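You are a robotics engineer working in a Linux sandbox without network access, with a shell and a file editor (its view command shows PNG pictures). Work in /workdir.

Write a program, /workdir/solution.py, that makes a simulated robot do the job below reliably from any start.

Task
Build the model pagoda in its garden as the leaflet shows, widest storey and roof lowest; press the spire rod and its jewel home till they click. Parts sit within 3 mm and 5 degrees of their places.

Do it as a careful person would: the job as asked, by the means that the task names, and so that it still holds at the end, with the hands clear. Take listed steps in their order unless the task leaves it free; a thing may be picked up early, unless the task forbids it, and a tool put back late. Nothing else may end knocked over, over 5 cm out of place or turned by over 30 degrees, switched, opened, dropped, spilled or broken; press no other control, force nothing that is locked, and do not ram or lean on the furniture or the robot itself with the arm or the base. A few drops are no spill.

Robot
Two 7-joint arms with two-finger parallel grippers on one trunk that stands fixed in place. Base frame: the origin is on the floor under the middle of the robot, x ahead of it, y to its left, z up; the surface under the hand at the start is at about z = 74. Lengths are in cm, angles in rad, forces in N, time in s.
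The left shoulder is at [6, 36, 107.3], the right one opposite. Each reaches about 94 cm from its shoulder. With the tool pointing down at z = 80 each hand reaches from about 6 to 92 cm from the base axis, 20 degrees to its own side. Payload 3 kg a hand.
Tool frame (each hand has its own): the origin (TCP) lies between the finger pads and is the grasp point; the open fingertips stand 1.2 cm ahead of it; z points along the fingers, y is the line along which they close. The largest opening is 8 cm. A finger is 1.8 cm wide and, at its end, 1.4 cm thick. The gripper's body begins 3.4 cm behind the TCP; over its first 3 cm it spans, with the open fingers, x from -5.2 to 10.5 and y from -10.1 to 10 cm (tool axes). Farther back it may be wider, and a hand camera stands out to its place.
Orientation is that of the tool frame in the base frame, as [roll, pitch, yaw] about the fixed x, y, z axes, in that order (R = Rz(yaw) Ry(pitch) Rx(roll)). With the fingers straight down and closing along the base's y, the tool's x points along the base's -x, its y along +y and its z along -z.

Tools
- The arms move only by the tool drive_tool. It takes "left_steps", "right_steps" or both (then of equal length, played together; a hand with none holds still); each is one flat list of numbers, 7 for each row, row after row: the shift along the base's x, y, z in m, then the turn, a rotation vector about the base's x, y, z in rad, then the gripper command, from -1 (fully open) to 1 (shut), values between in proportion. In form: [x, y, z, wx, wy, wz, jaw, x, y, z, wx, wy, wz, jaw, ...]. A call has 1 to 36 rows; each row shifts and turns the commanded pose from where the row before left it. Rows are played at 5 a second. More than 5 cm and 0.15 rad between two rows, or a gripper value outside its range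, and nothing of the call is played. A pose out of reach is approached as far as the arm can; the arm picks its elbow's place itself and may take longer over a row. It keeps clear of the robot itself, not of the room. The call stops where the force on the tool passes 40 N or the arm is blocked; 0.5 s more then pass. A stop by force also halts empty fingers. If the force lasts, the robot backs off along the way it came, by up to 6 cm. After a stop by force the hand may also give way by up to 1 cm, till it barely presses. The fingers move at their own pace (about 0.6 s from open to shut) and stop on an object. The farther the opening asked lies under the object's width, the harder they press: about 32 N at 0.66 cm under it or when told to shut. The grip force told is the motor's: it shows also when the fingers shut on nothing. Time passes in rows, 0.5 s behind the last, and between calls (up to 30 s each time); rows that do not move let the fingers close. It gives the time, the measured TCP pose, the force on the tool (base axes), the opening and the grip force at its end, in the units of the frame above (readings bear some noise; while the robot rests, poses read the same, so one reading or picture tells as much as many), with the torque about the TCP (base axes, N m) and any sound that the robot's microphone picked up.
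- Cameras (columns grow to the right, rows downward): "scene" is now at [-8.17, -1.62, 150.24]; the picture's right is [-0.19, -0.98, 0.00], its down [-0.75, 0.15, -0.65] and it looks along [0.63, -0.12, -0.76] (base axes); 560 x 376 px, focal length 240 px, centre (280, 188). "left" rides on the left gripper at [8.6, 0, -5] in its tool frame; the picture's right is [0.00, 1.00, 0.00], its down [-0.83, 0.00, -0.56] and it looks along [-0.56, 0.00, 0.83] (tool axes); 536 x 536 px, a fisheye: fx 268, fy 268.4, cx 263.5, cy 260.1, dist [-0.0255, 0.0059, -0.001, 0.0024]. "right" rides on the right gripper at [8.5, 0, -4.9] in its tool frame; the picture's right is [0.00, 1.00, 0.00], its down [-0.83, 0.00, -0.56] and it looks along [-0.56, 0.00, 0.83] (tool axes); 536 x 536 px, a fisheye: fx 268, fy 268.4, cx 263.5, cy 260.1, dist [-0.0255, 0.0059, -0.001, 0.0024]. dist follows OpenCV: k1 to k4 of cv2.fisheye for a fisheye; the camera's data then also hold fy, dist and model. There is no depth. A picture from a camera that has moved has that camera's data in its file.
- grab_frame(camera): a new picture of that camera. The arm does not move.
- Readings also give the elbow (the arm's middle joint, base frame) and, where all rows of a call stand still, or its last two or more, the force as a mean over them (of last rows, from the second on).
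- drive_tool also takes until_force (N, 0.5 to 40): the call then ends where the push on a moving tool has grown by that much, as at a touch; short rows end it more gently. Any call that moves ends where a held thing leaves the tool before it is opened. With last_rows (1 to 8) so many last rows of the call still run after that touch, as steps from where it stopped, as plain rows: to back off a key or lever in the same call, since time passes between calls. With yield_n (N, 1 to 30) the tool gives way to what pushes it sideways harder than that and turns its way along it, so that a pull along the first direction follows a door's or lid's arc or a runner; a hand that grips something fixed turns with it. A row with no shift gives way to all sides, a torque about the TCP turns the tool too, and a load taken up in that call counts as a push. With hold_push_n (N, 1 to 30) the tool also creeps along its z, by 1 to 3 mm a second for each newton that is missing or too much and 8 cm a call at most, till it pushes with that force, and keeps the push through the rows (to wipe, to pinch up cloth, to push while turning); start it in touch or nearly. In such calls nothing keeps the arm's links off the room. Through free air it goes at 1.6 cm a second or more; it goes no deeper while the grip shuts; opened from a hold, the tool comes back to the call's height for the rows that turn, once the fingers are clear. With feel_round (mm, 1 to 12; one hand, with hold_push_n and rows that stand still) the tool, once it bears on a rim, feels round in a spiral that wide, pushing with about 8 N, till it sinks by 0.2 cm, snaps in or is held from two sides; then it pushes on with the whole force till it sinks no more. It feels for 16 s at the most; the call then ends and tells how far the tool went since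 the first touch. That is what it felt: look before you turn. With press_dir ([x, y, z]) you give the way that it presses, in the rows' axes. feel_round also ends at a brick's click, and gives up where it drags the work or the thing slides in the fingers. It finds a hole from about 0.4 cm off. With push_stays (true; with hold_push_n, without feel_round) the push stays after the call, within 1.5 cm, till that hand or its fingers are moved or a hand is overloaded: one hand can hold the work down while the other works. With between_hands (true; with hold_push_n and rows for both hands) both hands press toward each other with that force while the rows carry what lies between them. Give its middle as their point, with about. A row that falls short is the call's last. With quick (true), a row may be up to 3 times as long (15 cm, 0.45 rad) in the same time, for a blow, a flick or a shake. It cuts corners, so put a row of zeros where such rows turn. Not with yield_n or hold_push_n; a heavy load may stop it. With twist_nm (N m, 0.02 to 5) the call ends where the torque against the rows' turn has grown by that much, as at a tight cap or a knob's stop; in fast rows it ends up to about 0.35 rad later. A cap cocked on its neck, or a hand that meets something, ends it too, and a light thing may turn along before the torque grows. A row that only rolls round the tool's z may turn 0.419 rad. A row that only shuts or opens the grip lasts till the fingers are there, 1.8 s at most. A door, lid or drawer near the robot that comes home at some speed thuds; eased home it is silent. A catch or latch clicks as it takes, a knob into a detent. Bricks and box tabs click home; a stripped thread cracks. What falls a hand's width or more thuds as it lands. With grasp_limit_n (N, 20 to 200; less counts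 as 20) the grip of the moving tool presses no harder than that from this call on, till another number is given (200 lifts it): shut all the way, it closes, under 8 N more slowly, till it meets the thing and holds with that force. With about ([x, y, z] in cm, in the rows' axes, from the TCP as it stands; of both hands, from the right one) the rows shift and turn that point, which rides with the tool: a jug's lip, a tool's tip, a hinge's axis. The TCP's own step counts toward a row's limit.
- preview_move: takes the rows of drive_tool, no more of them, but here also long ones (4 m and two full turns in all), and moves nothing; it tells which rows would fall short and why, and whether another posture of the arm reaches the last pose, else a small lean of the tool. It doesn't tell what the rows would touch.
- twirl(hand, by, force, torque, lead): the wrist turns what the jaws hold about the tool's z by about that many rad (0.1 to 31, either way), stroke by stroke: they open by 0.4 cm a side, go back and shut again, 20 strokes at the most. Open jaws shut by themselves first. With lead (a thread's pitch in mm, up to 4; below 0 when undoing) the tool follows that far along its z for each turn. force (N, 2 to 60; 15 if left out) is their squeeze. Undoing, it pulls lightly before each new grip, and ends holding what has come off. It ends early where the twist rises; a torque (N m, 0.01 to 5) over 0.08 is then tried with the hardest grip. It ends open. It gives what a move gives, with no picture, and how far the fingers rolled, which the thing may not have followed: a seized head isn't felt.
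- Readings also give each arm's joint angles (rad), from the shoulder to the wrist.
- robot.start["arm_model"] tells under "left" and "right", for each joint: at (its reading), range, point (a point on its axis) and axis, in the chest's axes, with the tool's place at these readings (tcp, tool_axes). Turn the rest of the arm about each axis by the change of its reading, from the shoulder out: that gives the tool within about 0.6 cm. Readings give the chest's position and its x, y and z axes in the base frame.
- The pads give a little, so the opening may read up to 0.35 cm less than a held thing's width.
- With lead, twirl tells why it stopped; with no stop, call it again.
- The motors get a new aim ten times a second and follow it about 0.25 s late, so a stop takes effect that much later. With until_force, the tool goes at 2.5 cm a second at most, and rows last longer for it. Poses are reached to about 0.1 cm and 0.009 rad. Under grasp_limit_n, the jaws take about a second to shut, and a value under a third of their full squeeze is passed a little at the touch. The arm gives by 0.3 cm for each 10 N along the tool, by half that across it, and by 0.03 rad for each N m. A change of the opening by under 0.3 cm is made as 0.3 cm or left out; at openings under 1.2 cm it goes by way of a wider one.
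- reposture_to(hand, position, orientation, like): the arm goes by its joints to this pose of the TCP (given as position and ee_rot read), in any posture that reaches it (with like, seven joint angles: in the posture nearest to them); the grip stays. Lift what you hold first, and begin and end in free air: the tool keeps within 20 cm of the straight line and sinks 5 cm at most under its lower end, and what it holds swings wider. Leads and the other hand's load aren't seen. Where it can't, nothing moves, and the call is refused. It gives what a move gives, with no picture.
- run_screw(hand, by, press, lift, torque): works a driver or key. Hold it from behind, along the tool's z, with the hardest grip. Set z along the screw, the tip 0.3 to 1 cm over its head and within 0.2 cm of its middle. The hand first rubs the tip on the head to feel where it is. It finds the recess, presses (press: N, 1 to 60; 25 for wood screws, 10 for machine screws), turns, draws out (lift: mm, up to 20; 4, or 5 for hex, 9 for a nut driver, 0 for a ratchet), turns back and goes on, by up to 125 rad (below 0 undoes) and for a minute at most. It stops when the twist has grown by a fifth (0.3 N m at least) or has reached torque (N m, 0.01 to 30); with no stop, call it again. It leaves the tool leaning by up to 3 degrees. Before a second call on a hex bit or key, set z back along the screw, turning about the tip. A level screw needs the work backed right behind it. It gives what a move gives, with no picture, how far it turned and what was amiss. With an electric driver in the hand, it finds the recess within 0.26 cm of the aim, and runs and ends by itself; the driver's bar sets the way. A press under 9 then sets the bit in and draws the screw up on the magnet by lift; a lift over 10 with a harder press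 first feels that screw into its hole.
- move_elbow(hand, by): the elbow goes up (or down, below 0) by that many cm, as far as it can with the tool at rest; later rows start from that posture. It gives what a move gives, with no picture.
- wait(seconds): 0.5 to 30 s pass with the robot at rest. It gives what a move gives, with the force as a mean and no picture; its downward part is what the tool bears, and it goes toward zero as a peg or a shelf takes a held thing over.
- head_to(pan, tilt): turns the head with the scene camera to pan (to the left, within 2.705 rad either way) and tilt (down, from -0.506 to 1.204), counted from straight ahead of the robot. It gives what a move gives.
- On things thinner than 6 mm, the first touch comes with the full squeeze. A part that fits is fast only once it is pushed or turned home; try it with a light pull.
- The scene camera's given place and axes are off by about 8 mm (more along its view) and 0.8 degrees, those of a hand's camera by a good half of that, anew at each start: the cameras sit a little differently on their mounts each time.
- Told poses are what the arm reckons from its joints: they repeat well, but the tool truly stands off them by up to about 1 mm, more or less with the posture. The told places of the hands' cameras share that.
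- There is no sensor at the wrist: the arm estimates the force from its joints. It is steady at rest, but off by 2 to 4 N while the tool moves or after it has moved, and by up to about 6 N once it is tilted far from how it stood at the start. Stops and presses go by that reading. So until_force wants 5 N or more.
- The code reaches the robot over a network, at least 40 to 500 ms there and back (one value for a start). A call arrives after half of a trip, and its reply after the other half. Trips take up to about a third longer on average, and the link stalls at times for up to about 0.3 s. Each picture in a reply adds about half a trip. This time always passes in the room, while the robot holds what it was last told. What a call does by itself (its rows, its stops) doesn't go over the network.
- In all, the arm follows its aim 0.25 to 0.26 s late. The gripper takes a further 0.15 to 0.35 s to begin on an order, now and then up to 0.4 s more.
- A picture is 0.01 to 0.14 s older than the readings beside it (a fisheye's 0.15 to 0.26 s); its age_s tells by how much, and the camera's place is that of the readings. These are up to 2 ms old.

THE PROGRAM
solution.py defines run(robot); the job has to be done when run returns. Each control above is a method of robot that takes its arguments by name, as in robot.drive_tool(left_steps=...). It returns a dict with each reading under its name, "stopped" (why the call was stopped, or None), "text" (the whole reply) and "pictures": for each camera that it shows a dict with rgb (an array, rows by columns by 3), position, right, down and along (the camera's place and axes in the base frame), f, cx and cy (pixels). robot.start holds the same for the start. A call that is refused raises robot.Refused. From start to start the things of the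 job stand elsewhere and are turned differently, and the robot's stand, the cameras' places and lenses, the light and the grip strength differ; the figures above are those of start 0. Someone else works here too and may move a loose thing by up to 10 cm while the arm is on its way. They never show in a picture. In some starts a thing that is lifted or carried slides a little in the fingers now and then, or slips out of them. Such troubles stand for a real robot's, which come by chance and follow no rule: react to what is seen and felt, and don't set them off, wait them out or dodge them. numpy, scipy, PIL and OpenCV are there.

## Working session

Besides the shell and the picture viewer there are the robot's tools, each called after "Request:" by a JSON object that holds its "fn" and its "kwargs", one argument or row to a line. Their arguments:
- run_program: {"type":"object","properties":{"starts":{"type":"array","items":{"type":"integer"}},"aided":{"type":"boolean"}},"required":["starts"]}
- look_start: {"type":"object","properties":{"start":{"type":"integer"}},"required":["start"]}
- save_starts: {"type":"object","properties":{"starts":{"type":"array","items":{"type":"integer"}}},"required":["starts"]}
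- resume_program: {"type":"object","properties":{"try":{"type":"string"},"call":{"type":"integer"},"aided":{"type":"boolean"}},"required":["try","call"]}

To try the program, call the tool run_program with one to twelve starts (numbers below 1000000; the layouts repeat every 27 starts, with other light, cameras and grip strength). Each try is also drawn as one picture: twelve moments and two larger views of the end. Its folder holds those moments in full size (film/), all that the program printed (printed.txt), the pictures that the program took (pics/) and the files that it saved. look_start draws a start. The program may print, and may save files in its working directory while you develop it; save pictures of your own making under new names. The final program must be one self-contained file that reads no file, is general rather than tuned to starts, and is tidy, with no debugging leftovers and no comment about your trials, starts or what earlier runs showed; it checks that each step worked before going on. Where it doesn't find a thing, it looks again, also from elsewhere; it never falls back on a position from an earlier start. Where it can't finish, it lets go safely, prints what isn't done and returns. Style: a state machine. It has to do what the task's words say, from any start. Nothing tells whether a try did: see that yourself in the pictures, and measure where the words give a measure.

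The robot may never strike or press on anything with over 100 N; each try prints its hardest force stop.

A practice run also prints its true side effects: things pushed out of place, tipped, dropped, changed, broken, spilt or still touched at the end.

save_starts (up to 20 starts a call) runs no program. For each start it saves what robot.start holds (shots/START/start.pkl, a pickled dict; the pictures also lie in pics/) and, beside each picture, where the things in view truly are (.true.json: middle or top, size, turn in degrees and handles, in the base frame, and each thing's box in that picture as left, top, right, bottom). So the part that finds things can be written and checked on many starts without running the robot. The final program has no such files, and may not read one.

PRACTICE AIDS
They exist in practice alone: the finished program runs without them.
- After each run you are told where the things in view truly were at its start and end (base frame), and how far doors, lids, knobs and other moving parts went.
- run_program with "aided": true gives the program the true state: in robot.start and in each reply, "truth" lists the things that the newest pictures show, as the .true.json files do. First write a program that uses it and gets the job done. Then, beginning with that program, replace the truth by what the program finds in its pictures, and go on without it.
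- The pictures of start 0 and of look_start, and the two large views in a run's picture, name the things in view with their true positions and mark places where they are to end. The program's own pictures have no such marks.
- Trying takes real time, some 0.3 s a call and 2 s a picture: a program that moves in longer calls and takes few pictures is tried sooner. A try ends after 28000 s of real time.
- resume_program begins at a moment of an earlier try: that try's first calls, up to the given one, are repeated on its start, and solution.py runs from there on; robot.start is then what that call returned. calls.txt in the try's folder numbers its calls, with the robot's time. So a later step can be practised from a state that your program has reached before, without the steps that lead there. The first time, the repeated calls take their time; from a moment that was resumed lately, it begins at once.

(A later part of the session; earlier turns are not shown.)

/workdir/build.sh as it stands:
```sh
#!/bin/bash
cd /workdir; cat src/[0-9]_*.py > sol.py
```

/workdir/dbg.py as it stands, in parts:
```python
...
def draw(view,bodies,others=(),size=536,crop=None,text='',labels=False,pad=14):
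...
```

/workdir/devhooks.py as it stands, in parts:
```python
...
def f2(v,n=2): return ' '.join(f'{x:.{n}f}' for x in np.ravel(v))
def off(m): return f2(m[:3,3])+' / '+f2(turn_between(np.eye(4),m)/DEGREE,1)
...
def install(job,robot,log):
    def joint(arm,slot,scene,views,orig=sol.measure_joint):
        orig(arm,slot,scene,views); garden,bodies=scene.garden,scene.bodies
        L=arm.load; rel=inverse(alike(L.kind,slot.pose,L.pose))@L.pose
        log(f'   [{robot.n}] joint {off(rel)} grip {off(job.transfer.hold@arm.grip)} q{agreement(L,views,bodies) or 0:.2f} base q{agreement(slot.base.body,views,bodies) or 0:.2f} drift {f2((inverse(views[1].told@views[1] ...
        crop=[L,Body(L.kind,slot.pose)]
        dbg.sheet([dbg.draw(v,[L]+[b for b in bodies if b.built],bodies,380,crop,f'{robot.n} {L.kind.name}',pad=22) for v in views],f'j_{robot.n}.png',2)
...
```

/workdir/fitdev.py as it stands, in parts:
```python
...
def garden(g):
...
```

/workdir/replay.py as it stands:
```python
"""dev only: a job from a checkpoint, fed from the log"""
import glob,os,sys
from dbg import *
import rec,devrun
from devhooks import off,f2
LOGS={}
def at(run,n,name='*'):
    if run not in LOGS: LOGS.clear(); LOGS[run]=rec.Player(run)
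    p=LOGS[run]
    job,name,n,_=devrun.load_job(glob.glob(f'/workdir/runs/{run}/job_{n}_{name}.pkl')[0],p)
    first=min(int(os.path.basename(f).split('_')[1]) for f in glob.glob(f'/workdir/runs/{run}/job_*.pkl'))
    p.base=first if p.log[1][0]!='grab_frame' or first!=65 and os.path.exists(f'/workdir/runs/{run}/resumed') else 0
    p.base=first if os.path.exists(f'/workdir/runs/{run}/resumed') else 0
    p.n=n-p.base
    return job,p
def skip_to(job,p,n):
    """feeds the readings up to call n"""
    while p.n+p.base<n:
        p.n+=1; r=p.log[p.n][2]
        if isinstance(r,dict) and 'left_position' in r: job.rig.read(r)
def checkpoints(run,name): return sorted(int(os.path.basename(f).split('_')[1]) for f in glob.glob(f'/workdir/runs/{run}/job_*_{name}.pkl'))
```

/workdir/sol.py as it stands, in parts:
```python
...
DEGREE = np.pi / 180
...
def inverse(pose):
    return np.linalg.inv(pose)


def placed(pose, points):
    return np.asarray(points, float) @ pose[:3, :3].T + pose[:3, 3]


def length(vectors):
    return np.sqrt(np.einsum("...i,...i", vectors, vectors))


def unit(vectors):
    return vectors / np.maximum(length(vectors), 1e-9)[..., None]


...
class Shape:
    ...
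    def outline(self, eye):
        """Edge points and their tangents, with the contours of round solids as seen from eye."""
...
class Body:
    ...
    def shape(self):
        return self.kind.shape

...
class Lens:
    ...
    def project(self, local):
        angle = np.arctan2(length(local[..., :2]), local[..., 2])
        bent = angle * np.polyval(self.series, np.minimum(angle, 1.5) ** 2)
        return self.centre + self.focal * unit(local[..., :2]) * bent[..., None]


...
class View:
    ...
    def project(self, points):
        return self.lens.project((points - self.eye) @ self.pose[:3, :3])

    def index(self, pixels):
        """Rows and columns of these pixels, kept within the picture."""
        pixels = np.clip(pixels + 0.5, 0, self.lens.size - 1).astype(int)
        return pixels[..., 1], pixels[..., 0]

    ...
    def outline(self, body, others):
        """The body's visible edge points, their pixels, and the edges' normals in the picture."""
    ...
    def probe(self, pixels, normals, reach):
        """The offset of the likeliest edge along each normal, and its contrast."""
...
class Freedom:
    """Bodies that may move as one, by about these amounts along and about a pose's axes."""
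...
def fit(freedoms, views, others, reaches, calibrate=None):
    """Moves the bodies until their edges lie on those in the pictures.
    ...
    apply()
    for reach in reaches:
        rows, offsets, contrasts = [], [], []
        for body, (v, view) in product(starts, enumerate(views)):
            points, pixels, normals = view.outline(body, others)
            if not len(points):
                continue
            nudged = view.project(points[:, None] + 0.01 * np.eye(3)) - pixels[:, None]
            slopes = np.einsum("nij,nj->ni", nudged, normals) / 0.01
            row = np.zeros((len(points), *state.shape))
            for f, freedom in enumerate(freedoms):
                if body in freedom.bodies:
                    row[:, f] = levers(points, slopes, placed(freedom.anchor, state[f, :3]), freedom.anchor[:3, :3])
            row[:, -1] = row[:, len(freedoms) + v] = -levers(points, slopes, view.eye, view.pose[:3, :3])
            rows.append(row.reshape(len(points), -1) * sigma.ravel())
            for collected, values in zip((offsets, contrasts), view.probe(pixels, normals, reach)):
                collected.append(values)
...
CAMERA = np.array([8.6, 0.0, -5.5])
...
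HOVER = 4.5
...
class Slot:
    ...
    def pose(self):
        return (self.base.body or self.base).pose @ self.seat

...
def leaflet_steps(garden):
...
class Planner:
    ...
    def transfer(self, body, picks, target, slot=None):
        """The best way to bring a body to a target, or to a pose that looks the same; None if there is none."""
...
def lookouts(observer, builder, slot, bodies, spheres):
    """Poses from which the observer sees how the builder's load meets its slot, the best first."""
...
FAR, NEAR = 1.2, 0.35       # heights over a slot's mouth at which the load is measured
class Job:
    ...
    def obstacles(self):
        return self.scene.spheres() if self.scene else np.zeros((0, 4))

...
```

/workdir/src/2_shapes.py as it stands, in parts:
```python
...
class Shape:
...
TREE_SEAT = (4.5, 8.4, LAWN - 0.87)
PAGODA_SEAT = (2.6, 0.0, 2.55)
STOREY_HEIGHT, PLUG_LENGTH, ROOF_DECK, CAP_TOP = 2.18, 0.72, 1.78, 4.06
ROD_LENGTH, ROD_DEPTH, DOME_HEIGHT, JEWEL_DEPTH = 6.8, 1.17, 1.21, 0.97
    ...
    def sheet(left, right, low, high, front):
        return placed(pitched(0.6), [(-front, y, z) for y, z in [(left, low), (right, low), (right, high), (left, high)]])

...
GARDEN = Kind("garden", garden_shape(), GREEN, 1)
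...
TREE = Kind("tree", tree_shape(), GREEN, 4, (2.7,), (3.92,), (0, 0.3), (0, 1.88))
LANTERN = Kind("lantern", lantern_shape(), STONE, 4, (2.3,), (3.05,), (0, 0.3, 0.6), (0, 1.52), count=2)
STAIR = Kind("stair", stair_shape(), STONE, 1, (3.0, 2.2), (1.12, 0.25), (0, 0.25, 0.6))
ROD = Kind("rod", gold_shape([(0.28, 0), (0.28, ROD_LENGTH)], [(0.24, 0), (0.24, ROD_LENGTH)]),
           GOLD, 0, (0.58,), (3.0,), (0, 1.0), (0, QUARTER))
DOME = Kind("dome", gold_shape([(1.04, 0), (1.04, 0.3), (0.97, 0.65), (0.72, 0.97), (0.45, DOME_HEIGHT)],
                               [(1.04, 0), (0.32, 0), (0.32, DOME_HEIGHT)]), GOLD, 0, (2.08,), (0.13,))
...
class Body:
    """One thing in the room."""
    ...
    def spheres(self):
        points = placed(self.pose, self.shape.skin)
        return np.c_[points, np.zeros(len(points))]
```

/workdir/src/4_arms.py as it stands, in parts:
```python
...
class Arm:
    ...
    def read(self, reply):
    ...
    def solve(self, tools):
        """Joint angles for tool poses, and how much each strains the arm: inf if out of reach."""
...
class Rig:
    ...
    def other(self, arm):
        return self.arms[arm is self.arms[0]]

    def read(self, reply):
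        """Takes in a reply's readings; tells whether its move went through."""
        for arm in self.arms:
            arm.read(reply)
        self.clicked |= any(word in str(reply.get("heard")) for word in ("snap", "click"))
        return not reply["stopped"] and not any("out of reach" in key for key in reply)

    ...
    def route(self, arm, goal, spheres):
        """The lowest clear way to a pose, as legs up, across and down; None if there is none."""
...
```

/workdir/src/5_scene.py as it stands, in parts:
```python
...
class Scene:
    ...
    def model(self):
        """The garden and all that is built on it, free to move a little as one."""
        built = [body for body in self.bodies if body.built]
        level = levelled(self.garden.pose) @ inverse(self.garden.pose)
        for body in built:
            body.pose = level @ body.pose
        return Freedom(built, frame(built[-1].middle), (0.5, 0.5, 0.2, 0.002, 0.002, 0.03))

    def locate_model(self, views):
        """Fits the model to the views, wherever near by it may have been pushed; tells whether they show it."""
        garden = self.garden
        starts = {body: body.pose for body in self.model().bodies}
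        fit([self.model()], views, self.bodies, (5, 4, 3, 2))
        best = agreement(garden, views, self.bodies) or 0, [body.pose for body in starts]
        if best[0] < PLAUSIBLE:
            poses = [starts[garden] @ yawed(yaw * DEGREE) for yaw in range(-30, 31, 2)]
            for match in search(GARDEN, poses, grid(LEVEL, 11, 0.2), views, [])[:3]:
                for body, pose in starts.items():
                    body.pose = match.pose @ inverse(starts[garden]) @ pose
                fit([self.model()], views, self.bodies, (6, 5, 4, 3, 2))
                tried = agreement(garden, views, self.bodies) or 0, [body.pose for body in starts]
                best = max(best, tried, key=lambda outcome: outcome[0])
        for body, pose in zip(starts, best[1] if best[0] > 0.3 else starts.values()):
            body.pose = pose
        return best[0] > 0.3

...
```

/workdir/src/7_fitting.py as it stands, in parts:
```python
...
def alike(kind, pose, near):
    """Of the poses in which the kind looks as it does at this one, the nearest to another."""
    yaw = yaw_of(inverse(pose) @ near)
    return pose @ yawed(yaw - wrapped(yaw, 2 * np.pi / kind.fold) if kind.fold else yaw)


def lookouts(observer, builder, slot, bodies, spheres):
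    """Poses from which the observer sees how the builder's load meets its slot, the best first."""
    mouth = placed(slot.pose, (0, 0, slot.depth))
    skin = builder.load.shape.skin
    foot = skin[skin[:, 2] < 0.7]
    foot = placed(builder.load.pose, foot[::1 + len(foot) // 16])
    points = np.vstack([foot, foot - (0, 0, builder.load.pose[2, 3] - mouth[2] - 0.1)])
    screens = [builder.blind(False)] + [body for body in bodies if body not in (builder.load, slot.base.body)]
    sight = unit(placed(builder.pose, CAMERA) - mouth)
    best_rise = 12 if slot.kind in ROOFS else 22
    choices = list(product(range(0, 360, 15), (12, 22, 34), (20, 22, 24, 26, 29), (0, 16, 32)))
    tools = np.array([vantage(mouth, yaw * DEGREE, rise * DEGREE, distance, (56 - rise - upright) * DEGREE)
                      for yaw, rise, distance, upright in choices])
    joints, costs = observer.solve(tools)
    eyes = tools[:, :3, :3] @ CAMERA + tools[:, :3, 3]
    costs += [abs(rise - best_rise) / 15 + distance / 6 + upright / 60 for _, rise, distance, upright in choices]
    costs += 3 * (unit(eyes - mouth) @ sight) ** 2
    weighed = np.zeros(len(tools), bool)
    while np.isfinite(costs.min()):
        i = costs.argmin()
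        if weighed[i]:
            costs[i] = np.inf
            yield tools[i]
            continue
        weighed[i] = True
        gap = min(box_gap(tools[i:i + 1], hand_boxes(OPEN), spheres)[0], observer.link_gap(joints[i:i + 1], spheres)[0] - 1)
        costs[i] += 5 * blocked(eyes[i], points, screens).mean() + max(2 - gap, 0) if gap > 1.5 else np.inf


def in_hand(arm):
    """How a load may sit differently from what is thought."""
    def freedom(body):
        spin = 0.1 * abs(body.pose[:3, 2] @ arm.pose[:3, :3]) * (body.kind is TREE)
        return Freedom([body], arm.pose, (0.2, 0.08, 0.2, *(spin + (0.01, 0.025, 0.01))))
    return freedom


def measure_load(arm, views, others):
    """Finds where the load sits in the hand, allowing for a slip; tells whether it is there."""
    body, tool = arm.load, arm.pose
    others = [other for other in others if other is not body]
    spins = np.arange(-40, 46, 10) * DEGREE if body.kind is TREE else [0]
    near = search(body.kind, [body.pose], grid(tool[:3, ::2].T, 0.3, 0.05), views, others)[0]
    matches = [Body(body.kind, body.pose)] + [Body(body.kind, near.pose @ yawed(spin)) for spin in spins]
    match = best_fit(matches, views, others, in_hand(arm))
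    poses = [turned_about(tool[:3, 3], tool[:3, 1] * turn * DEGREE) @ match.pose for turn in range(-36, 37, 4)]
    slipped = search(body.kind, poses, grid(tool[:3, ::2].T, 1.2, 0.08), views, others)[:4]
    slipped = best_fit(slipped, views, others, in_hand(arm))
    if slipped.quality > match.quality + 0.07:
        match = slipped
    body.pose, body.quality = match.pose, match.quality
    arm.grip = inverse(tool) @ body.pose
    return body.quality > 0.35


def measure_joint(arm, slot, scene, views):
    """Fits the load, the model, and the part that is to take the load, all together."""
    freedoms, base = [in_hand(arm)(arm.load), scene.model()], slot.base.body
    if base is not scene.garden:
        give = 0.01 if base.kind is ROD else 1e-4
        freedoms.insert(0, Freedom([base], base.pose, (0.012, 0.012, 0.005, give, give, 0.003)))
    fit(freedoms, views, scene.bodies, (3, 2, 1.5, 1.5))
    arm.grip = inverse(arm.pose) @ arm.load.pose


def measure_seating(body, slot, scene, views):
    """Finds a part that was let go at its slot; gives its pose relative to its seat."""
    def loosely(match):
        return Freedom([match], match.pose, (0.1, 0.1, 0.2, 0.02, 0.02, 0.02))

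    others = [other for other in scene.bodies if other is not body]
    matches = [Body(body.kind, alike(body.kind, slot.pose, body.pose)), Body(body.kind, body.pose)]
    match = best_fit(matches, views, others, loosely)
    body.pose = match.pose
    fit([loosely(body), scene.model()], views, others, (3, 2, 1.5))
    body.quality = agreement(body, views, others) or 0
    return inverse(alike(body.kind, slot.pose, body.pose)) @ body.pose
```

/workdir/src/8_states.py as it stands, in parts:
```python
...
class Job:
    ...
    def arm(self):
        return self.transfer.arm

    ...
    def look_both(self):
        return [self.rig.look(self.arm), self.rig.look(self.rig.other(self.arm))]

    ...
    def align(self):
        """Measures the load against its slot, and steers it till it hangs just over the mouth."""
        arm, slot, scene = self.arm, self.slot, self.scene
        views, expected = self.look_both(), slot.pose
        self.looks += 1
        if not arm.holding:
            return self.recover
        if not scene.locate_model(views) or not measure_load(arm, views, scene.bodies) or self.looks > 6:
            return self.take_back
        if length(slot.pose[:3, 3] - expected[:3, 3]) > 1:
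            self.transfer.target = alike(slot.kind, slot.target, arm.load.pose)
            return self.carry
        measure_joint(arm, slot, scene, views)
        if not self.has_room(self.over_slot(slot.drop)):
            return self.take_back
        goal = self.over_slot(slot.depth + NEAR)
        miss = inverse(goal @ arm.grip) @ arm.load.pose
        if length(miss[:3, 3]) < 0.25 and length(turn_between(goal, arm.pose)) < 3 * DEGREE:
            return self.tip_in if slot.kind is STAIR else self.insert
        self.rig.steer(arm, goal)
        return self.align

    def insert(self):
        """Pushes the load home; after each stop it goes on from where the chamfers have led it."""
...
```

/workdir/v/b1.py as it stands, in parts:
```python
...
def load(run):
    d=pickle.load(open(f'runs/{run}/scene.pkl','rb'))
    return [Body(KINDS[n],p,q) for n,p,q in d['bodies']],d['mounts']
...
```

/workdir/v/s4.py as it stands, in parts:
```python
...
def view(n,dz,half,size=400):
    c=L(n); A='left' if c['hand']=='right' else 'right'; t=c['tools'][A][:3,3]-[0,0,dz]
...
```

```bash
cd /workdir; export PYTHONPATH=$PYTHONPATH:.; cp -r src src_021; python3 - <<'E'
import re
def sub(f,a,b,n=1):
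    s=open(f).read(); assert s.count(a)>=1,(f,a); open(f,'w').write(s.replace(a,b) if n==0 else s.replace(a,b,n))
S='src/2_shapes.py'
sub(S,'''STOREY_HEIGHT, PLUG_LENGTH, ROOF_DECK, CAP_TOP = 2.18, 0.72, 1.78, 4.06''','''STOREY_HEIGHT, PLUG_LENGTH, ROOF_DECK, CAP_TOP = 2.2, 0.71, 1.8, 4.06''')
sub(S,'PAGODA_SEAT = (2.6, 0.0, 2.55)','PAGODA_SEAT = (2.6, 0.0, 2.59)')
S='src/5_scene.py'
sub(S,'''    def locate_model(self, views):''','''    def play(self):
        """The play in each joint of the pagoda, from the top down."""
        pagoda = [body for body in self.bodies if body.built and body.kind not in (GARDEN, TREE, STAIR, LANTERN)]
        gives = [0.01 if body.kind is ROD else 1e-4 for body in pagoda]
        return [Freedom(pagoda[i:], pagoda[i].pose, (0.025, 0.025, 0.01, give, give, 0.004))
                for i, give in enumerate(gives)][::-1]

    def locate_model(self, views):''')
S='src/7_fitting.py'
sub(S,'''def measure_joint(arm, slot, scene, views):
    """Fits the load, the model, and the part that is to take the load, all together."""
    freedoms, base = [in_hand(arm)(arm.load), scene.model()], slot.base.body
    if base is not scene.garden:
        give = 0.01 if base.kind is ROD else 1e-4
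        freedoms.insert(0, Freedom([base], base.pose, (0.012, 0.012, 0.005, give, give, 0.003)))
    fit(freedoms, views, scene.bodies, (3, 2, 1.5, 1.5))
''','''def measure_joint(arm, scene, views):
    """Fits the load and the model together."""
    fit([in_hand(arm)(arm.load), *scene.play(), scene.model()], views, scene.bodies, (4, 3, 2, 1.5, 1.5))
''')
sub(S,'fit([loosely(body), scene.model()], views, others, (3, 2, 1.5))','fit([loosely(body), *scene.play(), scene.model()], views, others, (4, 3, 2, 1.5))')
sub(S,'match.quality + 0.07','match.quality + 0.14')
sub('src/8_states.py','measure_joint(arm, slot, scene, views)','measure_joint(arm, scene, views)')
sub('devhooks.py','''    def joint(arm,slot,scene,views,orig=sol.measure_joint):
        orig(arm,slot,scene,views); garden''','''    def joint(arm,scene,views,orig=sol.measure_joint):
        slot=job.slot; orig(arm,scene,views); garden''')
E
./build.sh; cat > v/e1.py <<'E'
from replay import *
run=sys.argv[1]; ims=[]
for n in map(int,sys.argv[2:]):
    job,p=at(run,n,'align'); arm,slot,sc=job.arm,job.slot,job.scene
    # rebuild with the current constants
    new=leaflet_steps(sc.garden)
    for a,b in zip(job.slots,new):
        a.seat=b.seat
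        if a.body: a.body.pose=alike(a.kind,a.pose,a.body.pose)
    views=job.look_both(); sc.locate_model(views); measure_load(arm,views,sc.bodies); t=time.time()
    measure_joint(arm,sc,views); L=arm.load
    print(n,f'{time.time()-t:.1f}s','joint',off(inverse(alike(L.kind,slot.pose,L.pose))@L.pose),'grip',off(job.transfer.hold@arm.grip),'gz',f2(sc.garden.pose[2,3]))
    print('   ',' | '.join(f2((inverse(sc.garden.pose)@b.pose)[:3,3]-(2.6,0,0)) for b in [b for b in sc.bodies if b.built][5:][1::2]))
    crop=[L,Body(L.kind,slot.pose)]
    ims+=[draw(v,[L]+[b for b in sc.bodies if b.built],sc.bodies,380,crop,f'{n} {L.kind.name}',pad=22) for v in views]
    if len(sys.argv)<4: ims+=[draw(v,[L]+[b for b in sc.bodies if b.built],sc.bodies,380,[b for b in sc.bodies if b.built],'',pad=2) for v in views]
sheet(ims,'v/a.png',4)
E
python3 v/e1.py 021_start2 566 573 583 609 696 702; python3 - <<'E'
print(open('/workdir/runs/021_start2/printed.txt').read()[-3000:])
E
```

```text
566 0.5s joint 0.11 0.04 1.52 / -0.4 -0.9 0.0 grip -0.06 0.15 0.07 / -0.2 1.1 -0.0 gz 74.01
    -0.00 0.03 4.08 | 0.03 0.05 7.37 | 0.06 0.05 10.67 | 0.05 0.04 13.96 | 0.02 0.04 17.25
573 0.7s joint 0.27 -0.06 1.36 / -0.4 -0.6 -0.0 grip 0.00 0.13 0.06 / -0.0 1.1 -0.0 gz 73.99
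    -0.01 0.03 4.08 | 0.02 0.04 7.38 | 0.05 0.03 10.67 | 0.05 0.03 13.97 | 0.01 0.03 17.26
583 0.8s joint 0.06 0.03 1.32 / -0.3 -0.2 -0.0 grip -0.17 0.15 0.07 / -0.1 2.0 -0.0 gz 74.01
    -0.01 0.03 4.08 | 0.02 0.04 7.38 | 0.05 0.05 10.67 | 0.05 0.04 13.97 | 0.00 0.03 17.26
609 0.9s joint 0.05 0.02 1.43 / -0.4 2.5 0.0 grip 0.25 0.12 0.09 / -0.3 -2.9 -0.0 gz 73.97
    -0.02 0.01 4.09 | 0.00 0.01 7.38 | 0.02 -0.00 10.67 | 0.00 -0.02 13.97 | -0.03 -0.03 17.27
696 0.9s joint -0.11 -0.04 2.11 / -0.3 2.7 -0.0 grip 0.01 0.08 -0.01 / 0.0 1.5 0.1 gz 74.02
    0.03 0.04 4.08 | 0.07 0.07 7.36 | 0.11 0.10 10.65 | 0.11 0.09 13.94 | 0.12 0.11 17.23 | 0.13 0.10 21.29
702 0.8s joint -0.12 0.01 1.34 / -0.1 1.7 0.0 grip -0.04 0.08 0.01 / 0.1 2.4 0.1 gz 74.06
    0.03 0.04 4.08 | 0.07 0.08 7.36 | 0.10 0.11 10.65 | 0.10 0.10 13.94 | 0.12 0.13 17.23 | 0.14 0.13 21.30
built 18 tries 000000002400000000 cpu 209 real 2351
```

View /workdir/v/a.png

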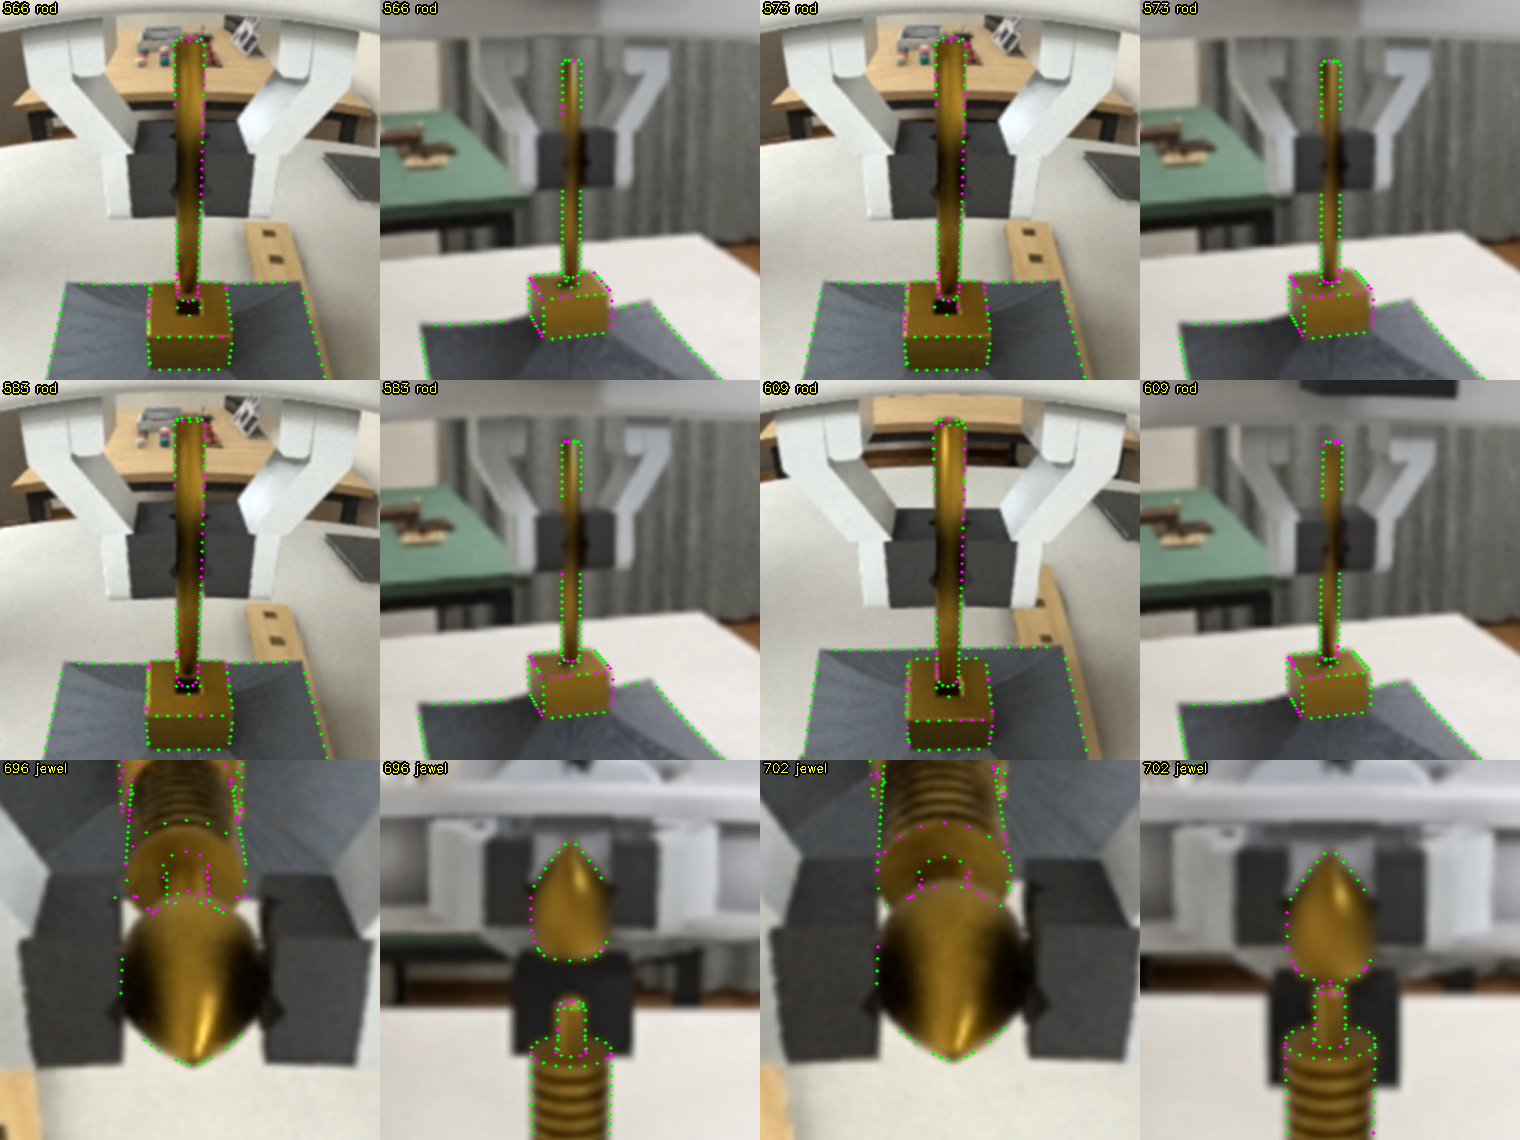

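```bash
cd /workdir; export PYTHONPATH=$PYTHONPATH:.; cat > v/e2.py <<'E'
from replay import *
from collections import defaultdict
G=defaultdict(list)
def gather(b,view,others,name):
    points,pixels,normals=view.outline(b,others)
    if len(points)<3: return
    slopes=np.einsum("nij,nj->ni",view.project(points[:,None]+0.01*np.eye(3))-pixels[:,None],normals)/0.01@b.pose[:3,:3]
    o,c=view.probe(pixels,normals,2); loc=placed(inverse(b.pose),points)
    for q,s,oo,cc in zip(loc,slopes,o,c):
        if b.kind is STAIR:
            key=('y',round(abs(q[1]),2)) if abs(q[1])>1.48 else (round(q[0],2),round(q[2],2)); rad=np.array([0,np.sign(q[1]),0]) if abs(q[1])>1.48 else np.array([1,0,0])
        elif b.kind is GARDEN:
            q=q-(2.6,0,0); r=abs(q[:2]).max()
            if r>4 or q[2]<1.7: continue
            rad=np.r_[np.sign(q[:2])*(abs(q[:2])>r-1e-3),0]; key=(round(r,2),'v') if abs(rad).sum()>1.5 else (round(r,2),round(q[2],2))
        elif b.kind.fold and not (b.kind is TREE and q[2]>0.86):
            r=abs(q[:2]).max(); rad=np.r_[np.sign(q[:2])*(abs(q[:2])>r-1e-3),0]
            rr=r-(HALVES[STOREYS.index(b.kind)] if b.kind in STOREYS else HALVES[ROOFS.index(b.kind)] if b.kind in ROOFS[:4] else 0)
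            key=(round(rr,2),'v') if abs(rad).sum()>1.5 else (round(rr,2),round(q[2],2 if r<4 else 1))
        else:
            r=length(q[:2]); rad=np.r_[q[:2]/r,0]; key=(round(r,2),round(q[2],2) if b.kind not in(ROD,RINGS) or q[2]<.01 or q[2]>b.shape.high[2]-.01 else 'v')
        G[name,key].append((s@rad,s[2],oo,cc))
for run in sys.argv[1:]:
  for n in checkpoints(run,'align'):
    job,p=at(run,n,'align'); arm,slot,sc=job.arm,job.slot,job.scene
    if job.pecks: continue
    for a,b in zip(job.slots,leaflet_steps(sc.garden)):
        a.seat=b.seat
        if a.body: a.body.pose=alike(a.kind,a.pose,a.body.pose)
    views=job.look_both(); sc.locate_model(views); measure_joint(arm,sc,views); measure_joint(arm,sc,views)
    for b in [arm.load]+[b for b in sc.bodies if b.built]:
        for v in views:
            if length(v.eye-b.middle)<30: gather(b,v,sc.bodies,'storey' if b.kind in STOREYS else 'roof' if b.kind in ROOFS[:4] else b.kind.name)
last=None
for (name,key),rows in sorted(G.items(),key=lambda kv:(kv[0][0],str(kv[0][1][1]),str(kv[0][1][0]))):
    R=np.array(rows)
    if len(R)<25: continue
    A,o,c=R[:,:2],R[:,2],R[:,3]; x=np.zeros(2); w0=np.minimum(c/14,1)
    for s in (2,1,1,.7,.7,.5,.5):
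        w=w0/(1+((o-A@x)/s)**2)**2; H=(A.T*w)@A+np.eye(2)*np.array([1,1])*30; x=np.linalg.solve(H,(A.T*w)@o)
    sd=np.sqrt(np.diag(np.linalg.inv(H)))*1.5
    if name!=last: print('\n'+name,end=': '); last=name
    print(f'[{key[0]},{key[1]} n{len(R)} w{w.mean():.1f} {x[0]:+.2f}{"?" if sd[0]>.03 else ""} {x[1]:+.2f}{"?" if sd[1]>.03 else ""}]',end=' ')
E
time python3 v/e2.py 021_start1 021_start2 021_start7
```

```text
dome: [1.04,0.0 n430 w0.4 -0.00 -0.00] [1.04,0.15 n56 w0.5 -0.00 +0.00?] [1.02,0.39 n54 w0.5 +0.03? +0.00?] [0.99,0.56 n56 w0.5 +0.04? +0.01?] [0.91,0.73 n42 w0.3 +0.06? +0.04?] [0.78,0.89 n36 w0.2 +0.05? +0.04?] [0.65,1.03 n28 w0.5 +0.05? +0.06?] [0.52,1.15 n28 w0.5 +0.05? +0.06?] [0.32,1.21 n190 w0.5 +0.00 +0.00] 
garden: [2.47,2.59 n403 w0.4 +0.01 +0.01] [3.99,2.59 n1824 w0.5 +0.00 -0.04] [2.47,3.34 n411 w0.4 +0.01 +0.02] [2.47,3.35 n133 w0.3 +0.01 +0.02] [2.33,3.59 n679 w0.5 -0.01 +0.01] [2.47,v n108 w0.5 +0.01 +0.00?] [3.99,v n190 w0.3 -0.01 +0.00?] 
jewel: [0.62,0.0 n54 w0.5 +0.00? -0.00?] 
lantern: [0.64,0.05 n136 w0.5 -0.01? -0.00?] [1.0,0.89 n2061 w0.4 -0.00 +0.00] [1.0,1.19 n2892 w0.5 +0.01 +0.01] [0.8,2.5 n1276 w0.4 +0.01 +0.01] [0.8,2.8 n457 w0.5 +0.04 +0.01] [0.8,3.17 n390 w0.5 +0.02 +0.00?] [0.8,3.54 n183 w0.6 -0.02? -0.05?] [1.15,3.78 n2569 w0.4 +0.00 +0.01] [1.15,4.0 n4322 w0.5 +0.01 -0.01] [0.17,4.74 n652 w0.4 +0.03 -0.04] [0.33,v n611 w0.6 -0.01? -0.01?] [0.5,v n1475 w0.5 -0.00 -0.01] [0.66,v n610 w0.6 -0.00? -0.00?] [0.69,v n96 w0.5 +0.01 +0.00?] [0.8,v n1146 w0.5 -0.00 -0.00?] [0.82,v n605 w0.5 +0.00? +0.00?] [0.99,v n598 w0.5 +0.00? +0.00?] 
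narrowest roof: [4.72,0.8 n1122 w0.5 -0.01 +0.02] [4.72,0.9 n499 w0.7 -0.00 +0.00] [4.72,1.0 n1068 w0.8 -0.01 -0.01] [4.72,1.1 n231 w0.7 -0.01 +0.03] [1.11,2.71 n628 w0.5 -0.01 +0.00] [0.32,4.06 n107 w0.6 -0.00 +0.00] [1.11,4.06 n1259 w0.5 +0.00 -0.00] [1.11,v n564 w0.5 -0.02 +0.00?] 
ring stack: [0.84,0.0 n268 w0.3 -0.02 -0.02] [0.33,3.4 n189 w0.4 -0.01 +0.00] [0.84,3.4 n371 w0.4 +0.00 +0.00] [0.84,v n642 w0.5 -0.01 -0.00?] 
rod: [0.24,0.0 n60 w0.4 -0.01? -0.00?] [0.24,6.8 n328 w0.3 +0.00 -0.00] [0.28,v n1758 w0.6 +0.00 -0.00?] 
roof: [-0.5,0.07 n64 w0.4 -0.01? -0.03?] [-0.51,0.07 n124 w0.4 +0.01? -0.02?] [2.82,0.8 n6650 w0.4 -0.00 +0.01] [2.82,0.9 n1448 w0.6 -0.01 +0.02] [2.82,1.0 n3262 w0.6 -0.01 +0.00] [2.82,1.1 n856 w0.5 -0.01 +0.02] [-0.67,1.8 n367 w0.5 +0.02 -0.01] [-0.68,1.8 n465 w0.6 +0.04 +0.00] [-0.67,2.65 n640 w0.4 +0.00 -0.00] [-0.68,2.65 n600 w0.3 +0.01 +0.01] [-0.77,2.9 n1003 w0.4 -0.01 +0.00] [-0.78,2.9 n550 w0.4 -0.01 -0.00] [-0.67,v n152 w0.4 +0.01 +0.00?] [-0.68,v n46 w0.4 +0.00 +0.00?] 
stair: [-0.37,1.3 n304 w0.4 +0.03 -0.04] [-1.1,1.3 n562 w0.4 -0.02 -0.01] [y,1.49 n873 w0.4 +0.00 +0.00] [-0.37,1.63 n530 w0.3 -0.03 -0.01] [0.35,1.63 n277 w0.4 -0.04 +0.01] [0.35,1.96 n456 w0.3 -0.04 -0.02] [1.1,1.96 n417 w0.6 -0.01 -0.00] 
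storey: [-0.39,0.0 n385 w0.5 +0.01 +0.01] [0.0,0.0 n3108 w0.4 +0.01 +0.02] [-0.39,2.2 n3096 w0.4 +0.01 -0.01] [0.0,2.2 n3587 w0.4 -0.01 -0.00] [0.0,v n1468 w0.5 -0.00 +0.00?] 
tree: [0.45,0.05 n96 w0.5 +0.01? +0.01?] [0.82,0.87 n1172 w0.3 +0.01 +0.01] [0.73,0.98 n51 w0.2 +0.03? +0.02?] [0.74,0.98 n58 w0.2 -0.03? -0.02?] [0.56,1.19 n38 w0.3 -0.04? -0.03?] [0.57,1.19 n45 w0.3 -0.04? -0.03?] [0.48,1.41 n135 w0.3 -0.01 -0.00?] [0.47,1.63 n107 w0.3 -0.02 -0.00?] [0.47,1.85 n83 w0.4 -0.03 -0.00?] [0.46,2.07 n79 w0.4 -0.03 -0.00?] [0.46,2.28 n66 w0.5 -0.03 -0.00?] [0.45,2.5 n48 w0.5 -0.01 -0.00?] [1.68,3.05 n2448 w0.3 +0.00 +0.02] [1.63,3.15 n83 w0.5 +0.01? +0.00?] [1.64,3.15 n92 w0.5 +0.00? +0.00?] [1.54,3.35 n80 w0.5 -0.00? -0.00?] [1.55,3.35 n84 w0.5 -0.00? -0.00?] [1.45,3.56 n71 w0.5 -0.01? -0.00?] [1.46,3.56 n77 w0.6 -0.01? -0.00?] [1.36,3.76 n69 w0.5 -0.02? -0.01?] [1.37,3.76 n70 w0.5 -0.02? -0.01?] [1.27,3.96 n59 w0.5 -0.03? -0.01?] [1.28,3.96 n54 w0.5 -0.03? -0.01?] [1.18,4.16 n46 w0.6 -0.03? -0.02?] [1.19,4.16 n39 w0.6 -0.04? -0.02?] [1.09,4.37 n34 w0.5 -0.04? -0.02?] [1.1,4.37 n26 w0.5 -0.04? -0.02?] [1.38,4.67 n1963 w0.3 +0.01 +0.01] [1.34,4.78 n197 w0.6 +0.00? +0.00?] [1.26,4.99 n206 w0.6 +0.00? +0.00?] [1.17,5.21 n203 w0.6 +0.00? +0.00?] [1.09,5.42 n149 w0.6 +0.00? +0.00?] [1.09,5.43 n52 w0.6 +0.00? +0.00?] [1.01,5.64 n180 w0.6 +0.00? +0.00?] [0.92,5.86 n136 w0.5 +0.00? +0.00?] [0.84,6.07 n54 w0.3 +0.03? +0.01?] [0.98,6.18 n742 w0.3 -0.00 +0.00] [0.99,6.18 n692 w0.3 -0.00 +0.00] [0.94,6.28 n200 w0.6 -0.00? -0.00?] [0.86,6.47 n195 w0.6 -0.00? -0.00?] [0.78,6.66 n191 w0.6 -0.00? -0.00?] [0.7,6.86 n190 w0.6 -0.00? -0.00?] [0.61,7.05 n190 w0.6 -0.00? +0.00?] [0.53,7.24 n65 w0.6 -0.00? -0.00?] [0.53,7.25 n128 w0.6 +0.00? +0.00?] [0.45,7.44 n192 w0.6 -0.00? -0.00?] [0.37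,7.63 n186 w0.6 -0.00? -0.00?] [0.29,7.83 n183 w0.6 -0.00? -0.00?] [0.2,8.02 n178 w0.6 -0.00? -0.00?] [0.12,8.21 n175 w0.6 -0.00? -0.00?] [0.5,v n119 w0.4 +0.00 -0.00?] 
real	2m23.697s
user	3m14.784s
sys	0m0.886s
```

```bash
cd /workdir; export PYTHONPATH=$PYTHONPATH:.; python3 - <<'E'
def sub(f,a,b,n=1):
    s=open(f).read(); assert s.count(a)>=1,(f,a); open(f,'w').write(s.replace(a,b) if n==0 else s.replace(a,b,n))
sub('src/2_shapes.py','[(1.04, 0), (1.04, 0.3), (0.97, 0.65), (0.72, 0.97), (0.45, DOME_HEIGHT)]','[(1.04, 0), (1.04, 0.5), (0.96, 0.78), (0.76, 1.04), (0.52, DOME_HEIGHT)]')
E
./build.sh; grep -n "jewel" runs/021_start4/trace.txt | head -3; grep -A8 "=== jewel" runs/021_start4/trace.txt | head -12 | cut -c1-170; cat > v/e3.py <<'E'
from replay import *
run,n=sys.argv[1],int(sys.argv[2])
job,p=at(run,n,'watch'); arm,slot=job.arm,job.slot; observer=job.rig.other(arm)
print(arm.side,arm.pose.round(2),arm.joints)
hand = np.vstack([arm.spheres(), arm.load.spheres()])
stroke = [hand + (0, 0, height - FAR, 0) for height in (slot.drop - slot.depth, FAR, HOVER)]
t=time.time()
for pose in islice(lookouts(observer, arm, slot, job.scene.bodies, np.vstack([job.obstacles(), *stroke])), 12):
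    d=placed(pose,CAMERA)-placed(slot.pose,(0,0,slot.depth))
    print(f'az{np.arctan2(d[1],d[0])/DEGREE:.0f} rise{np.arcsin(d[2]/length(d))/DEGREE:.0f} d{length(d):.0f}',pose[:3,3], job.rig.route(observer,pose,np.vstack([job.obstacles(),arm.load.spheres(),arm.spheres()])) is not None, f'{time.time()-t:.1f}')
E
n=$(grep -A5 "=== jewel" runs/021_start4/trace.txt | grep watch | head -1 | sed 's/\[\([0-9]*\)\].*/\1/'); python3 v/e3.py 021_start4 $n
```

```text
259:[626] t1071 cpu154 approach === jewel r c3.0 w1.6 t0/89 y157/104 at 71.0 -28.1 74.8
369:[810] t1319 cpu181 approach === jewel r c3.3 w1.6 t7/82 y155/105 at 71.3 -27.4 74.8
440:[942] t1491 cpu210 search missing ['jewel']
[626] t1071 cpu154 approach === jewel r c3.0 w1.6 t0/89 y157/104 at 71.0 -28.1 74.8
[629] t1080 cpu154 grasp q0.89 at 70.96 -28.03 74.76
[633] t1088 cpu154 carry open 1.49
[636] t1098 cpu155 watch 
[636] t1098 cpu156 align observer az115 rise6 d68 t0
   [638] joint -0.24 0.11 2.57 / 0.3 0.1 -0.0 grip -0.15 0.07 0.17 / -0.0 0.3 0.0 q0.67 base q0.34 drift 0.01 0.03 0.03 garden 59.81 -14.97 73.93
[642] t1104 cpu157 align 
   [644] joint -0.03 0.02 1.51 / 0.3 0.2 -0.0 grip -0.23 0.06 0.31 / -0.1 0.5 0.0 q0.80 base q0.00 drift 0.00 0.03 0.02 garden 59.73 -14.96 73.99
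[644] t1104 cpu158 insert 
--
[810] t1319 cpu181 approach === jewel r c3.3 w1.6 t7/82 y155/105 at 71.3 -27.4 74.8
[813] t1324 cpu182 grasp q0.86 at 71.24 -27.34 74.78
right [[  0.    -0.97   0.25  62.39]
 [ -0.01  -0.25  -0.97 -14.21]
 [  1.    -0.    -0.01 103.11]
 [  0.     0.     0.     1.  ]] [ 0.54  0.66  0.25  1.61 -1.34  2.02 -0.79]
```

```bash
cd /workdir; export PYTHONPATH=$PYTHONPATH:.; python3 - <<'E'
def sub(f,a,b,n=1):
    s=open(f).read(); assert s.count(a)>=1,(f,a); open(f,'w').write(s.replace(a,b) if n==0 else s.replace(a,b,n))
S='src/7_fitting.py'
sub(S,'(12, 22, 34), (20, 22, 24, 26, 29), (0, 16, 32))','(0, 12, 22, 34), (20, 22, 24, 26, 29, 33, 38), (0, 16, 32))')
sub(S,'''    costs += 3 * (unit(eyes - mouth) @ sight) ** 2
''','''    costs += 3 * (unit(eyes - mouth) @ sight) ** 2
    if not slot.kind.fold:
        costs -= 2 * abs(unit((eyes - mouth)[:, :2]) @ builder.pose[:2, 1])
''')
E
./build.sh; python3 v/e3.py 021_start4 636;  python3 v/e3.py 021_start2 694 | head -9; python3 v/e3.py 021_start2 558 | head -9
```

```text
right [[  0.    -0.97   0.25  62.39]
 [ -0.01  -0.25  -0.97 -14.21]
 [  1.    -0.    -0.01 103.11]
 [  0.     0.     0.     1.  ]] [ 0.54  0.66  0.25  1.61 -1.34  2.02 -0.79]
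az60 rise22 d33 [ 72.68   2.76 113.43] True 2.8
az60 rise0 d33 [ 74.3    5.56 104.88] True 3.4
az60 rise22 d38 [ 75.71   8.   109.86] True 3.5
az75 rise22 d38 [ 68.96   9.27 115.31] True 3.6
az60 rise12 d38 [ 76.29   9.01 105.13] True 3.7
az60 rise12 d38 [ 75.98   8.48 107.9 ] True 3.7
az60 rise0 d38 [ 76.42   9.24 102.14] True 3.8
az60 rise0 d38 [76.44  9.27 99.29] True 3.9
az60 rise34 d33 [ 71.6    0.89 114.7 ] True 4.6
az75 rise34 d38 [ 68.04   5.84 120.19] True 4.7
az60 rise34 d38 [ 74.48   5.87 115.16] True 4.8
az75 rise34 d38 [ 68.27   6.71 117.5 ] True 4.8
right [[ -0.01   1.     0.02  62.51]
 [ -0.11  -0.02   0.99 -20.74]
 [  0.99   0.     0.11 103.27]
 [  0.     0.     0.     1.  ]] [ 0.06  0.43 -0.2   2.05  1.61  1.78  0.67]
az135 rise22 d20 [ 56.49 -13.87 108.63] True 0.5
az120 rise22 d20 [ 58.22 -12.55 108.63] True 0.6
az135 rise22 d22 [ 55.18 -12.56 109.38] True 0.7
az60 rise22 d20 [ 66.56 -12.55 108.63] True 0.8
az150 rise22 d22 [ 53.56 -14.67 109.38] True 0.9
right [[ -0.01  -1.     0.    62.26]
 [ -1.     0.01  -0.   -20.01]
 [  0.    -0.    -1.   100.54]
 [  0.     0.     0.     1.  ]] [ 0.84  0.21 -0.59  2.02  0.14  0.95 -1.38]
az120 rise22 d26 [ 55.32  -7.94 105.11] True 0.8
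az135 rise22 d29 [ 50.47  -8.18 106.23] True 0.9
az60 rise22 d26 [ 69.22  -7.94 105.11] True 1.1
az135 rise22 d29 [ 50.24  -7.95 103.41] True 1.2
az60 rise22 d26 [ 69.39  -7.66 102.29] True 1.3
```

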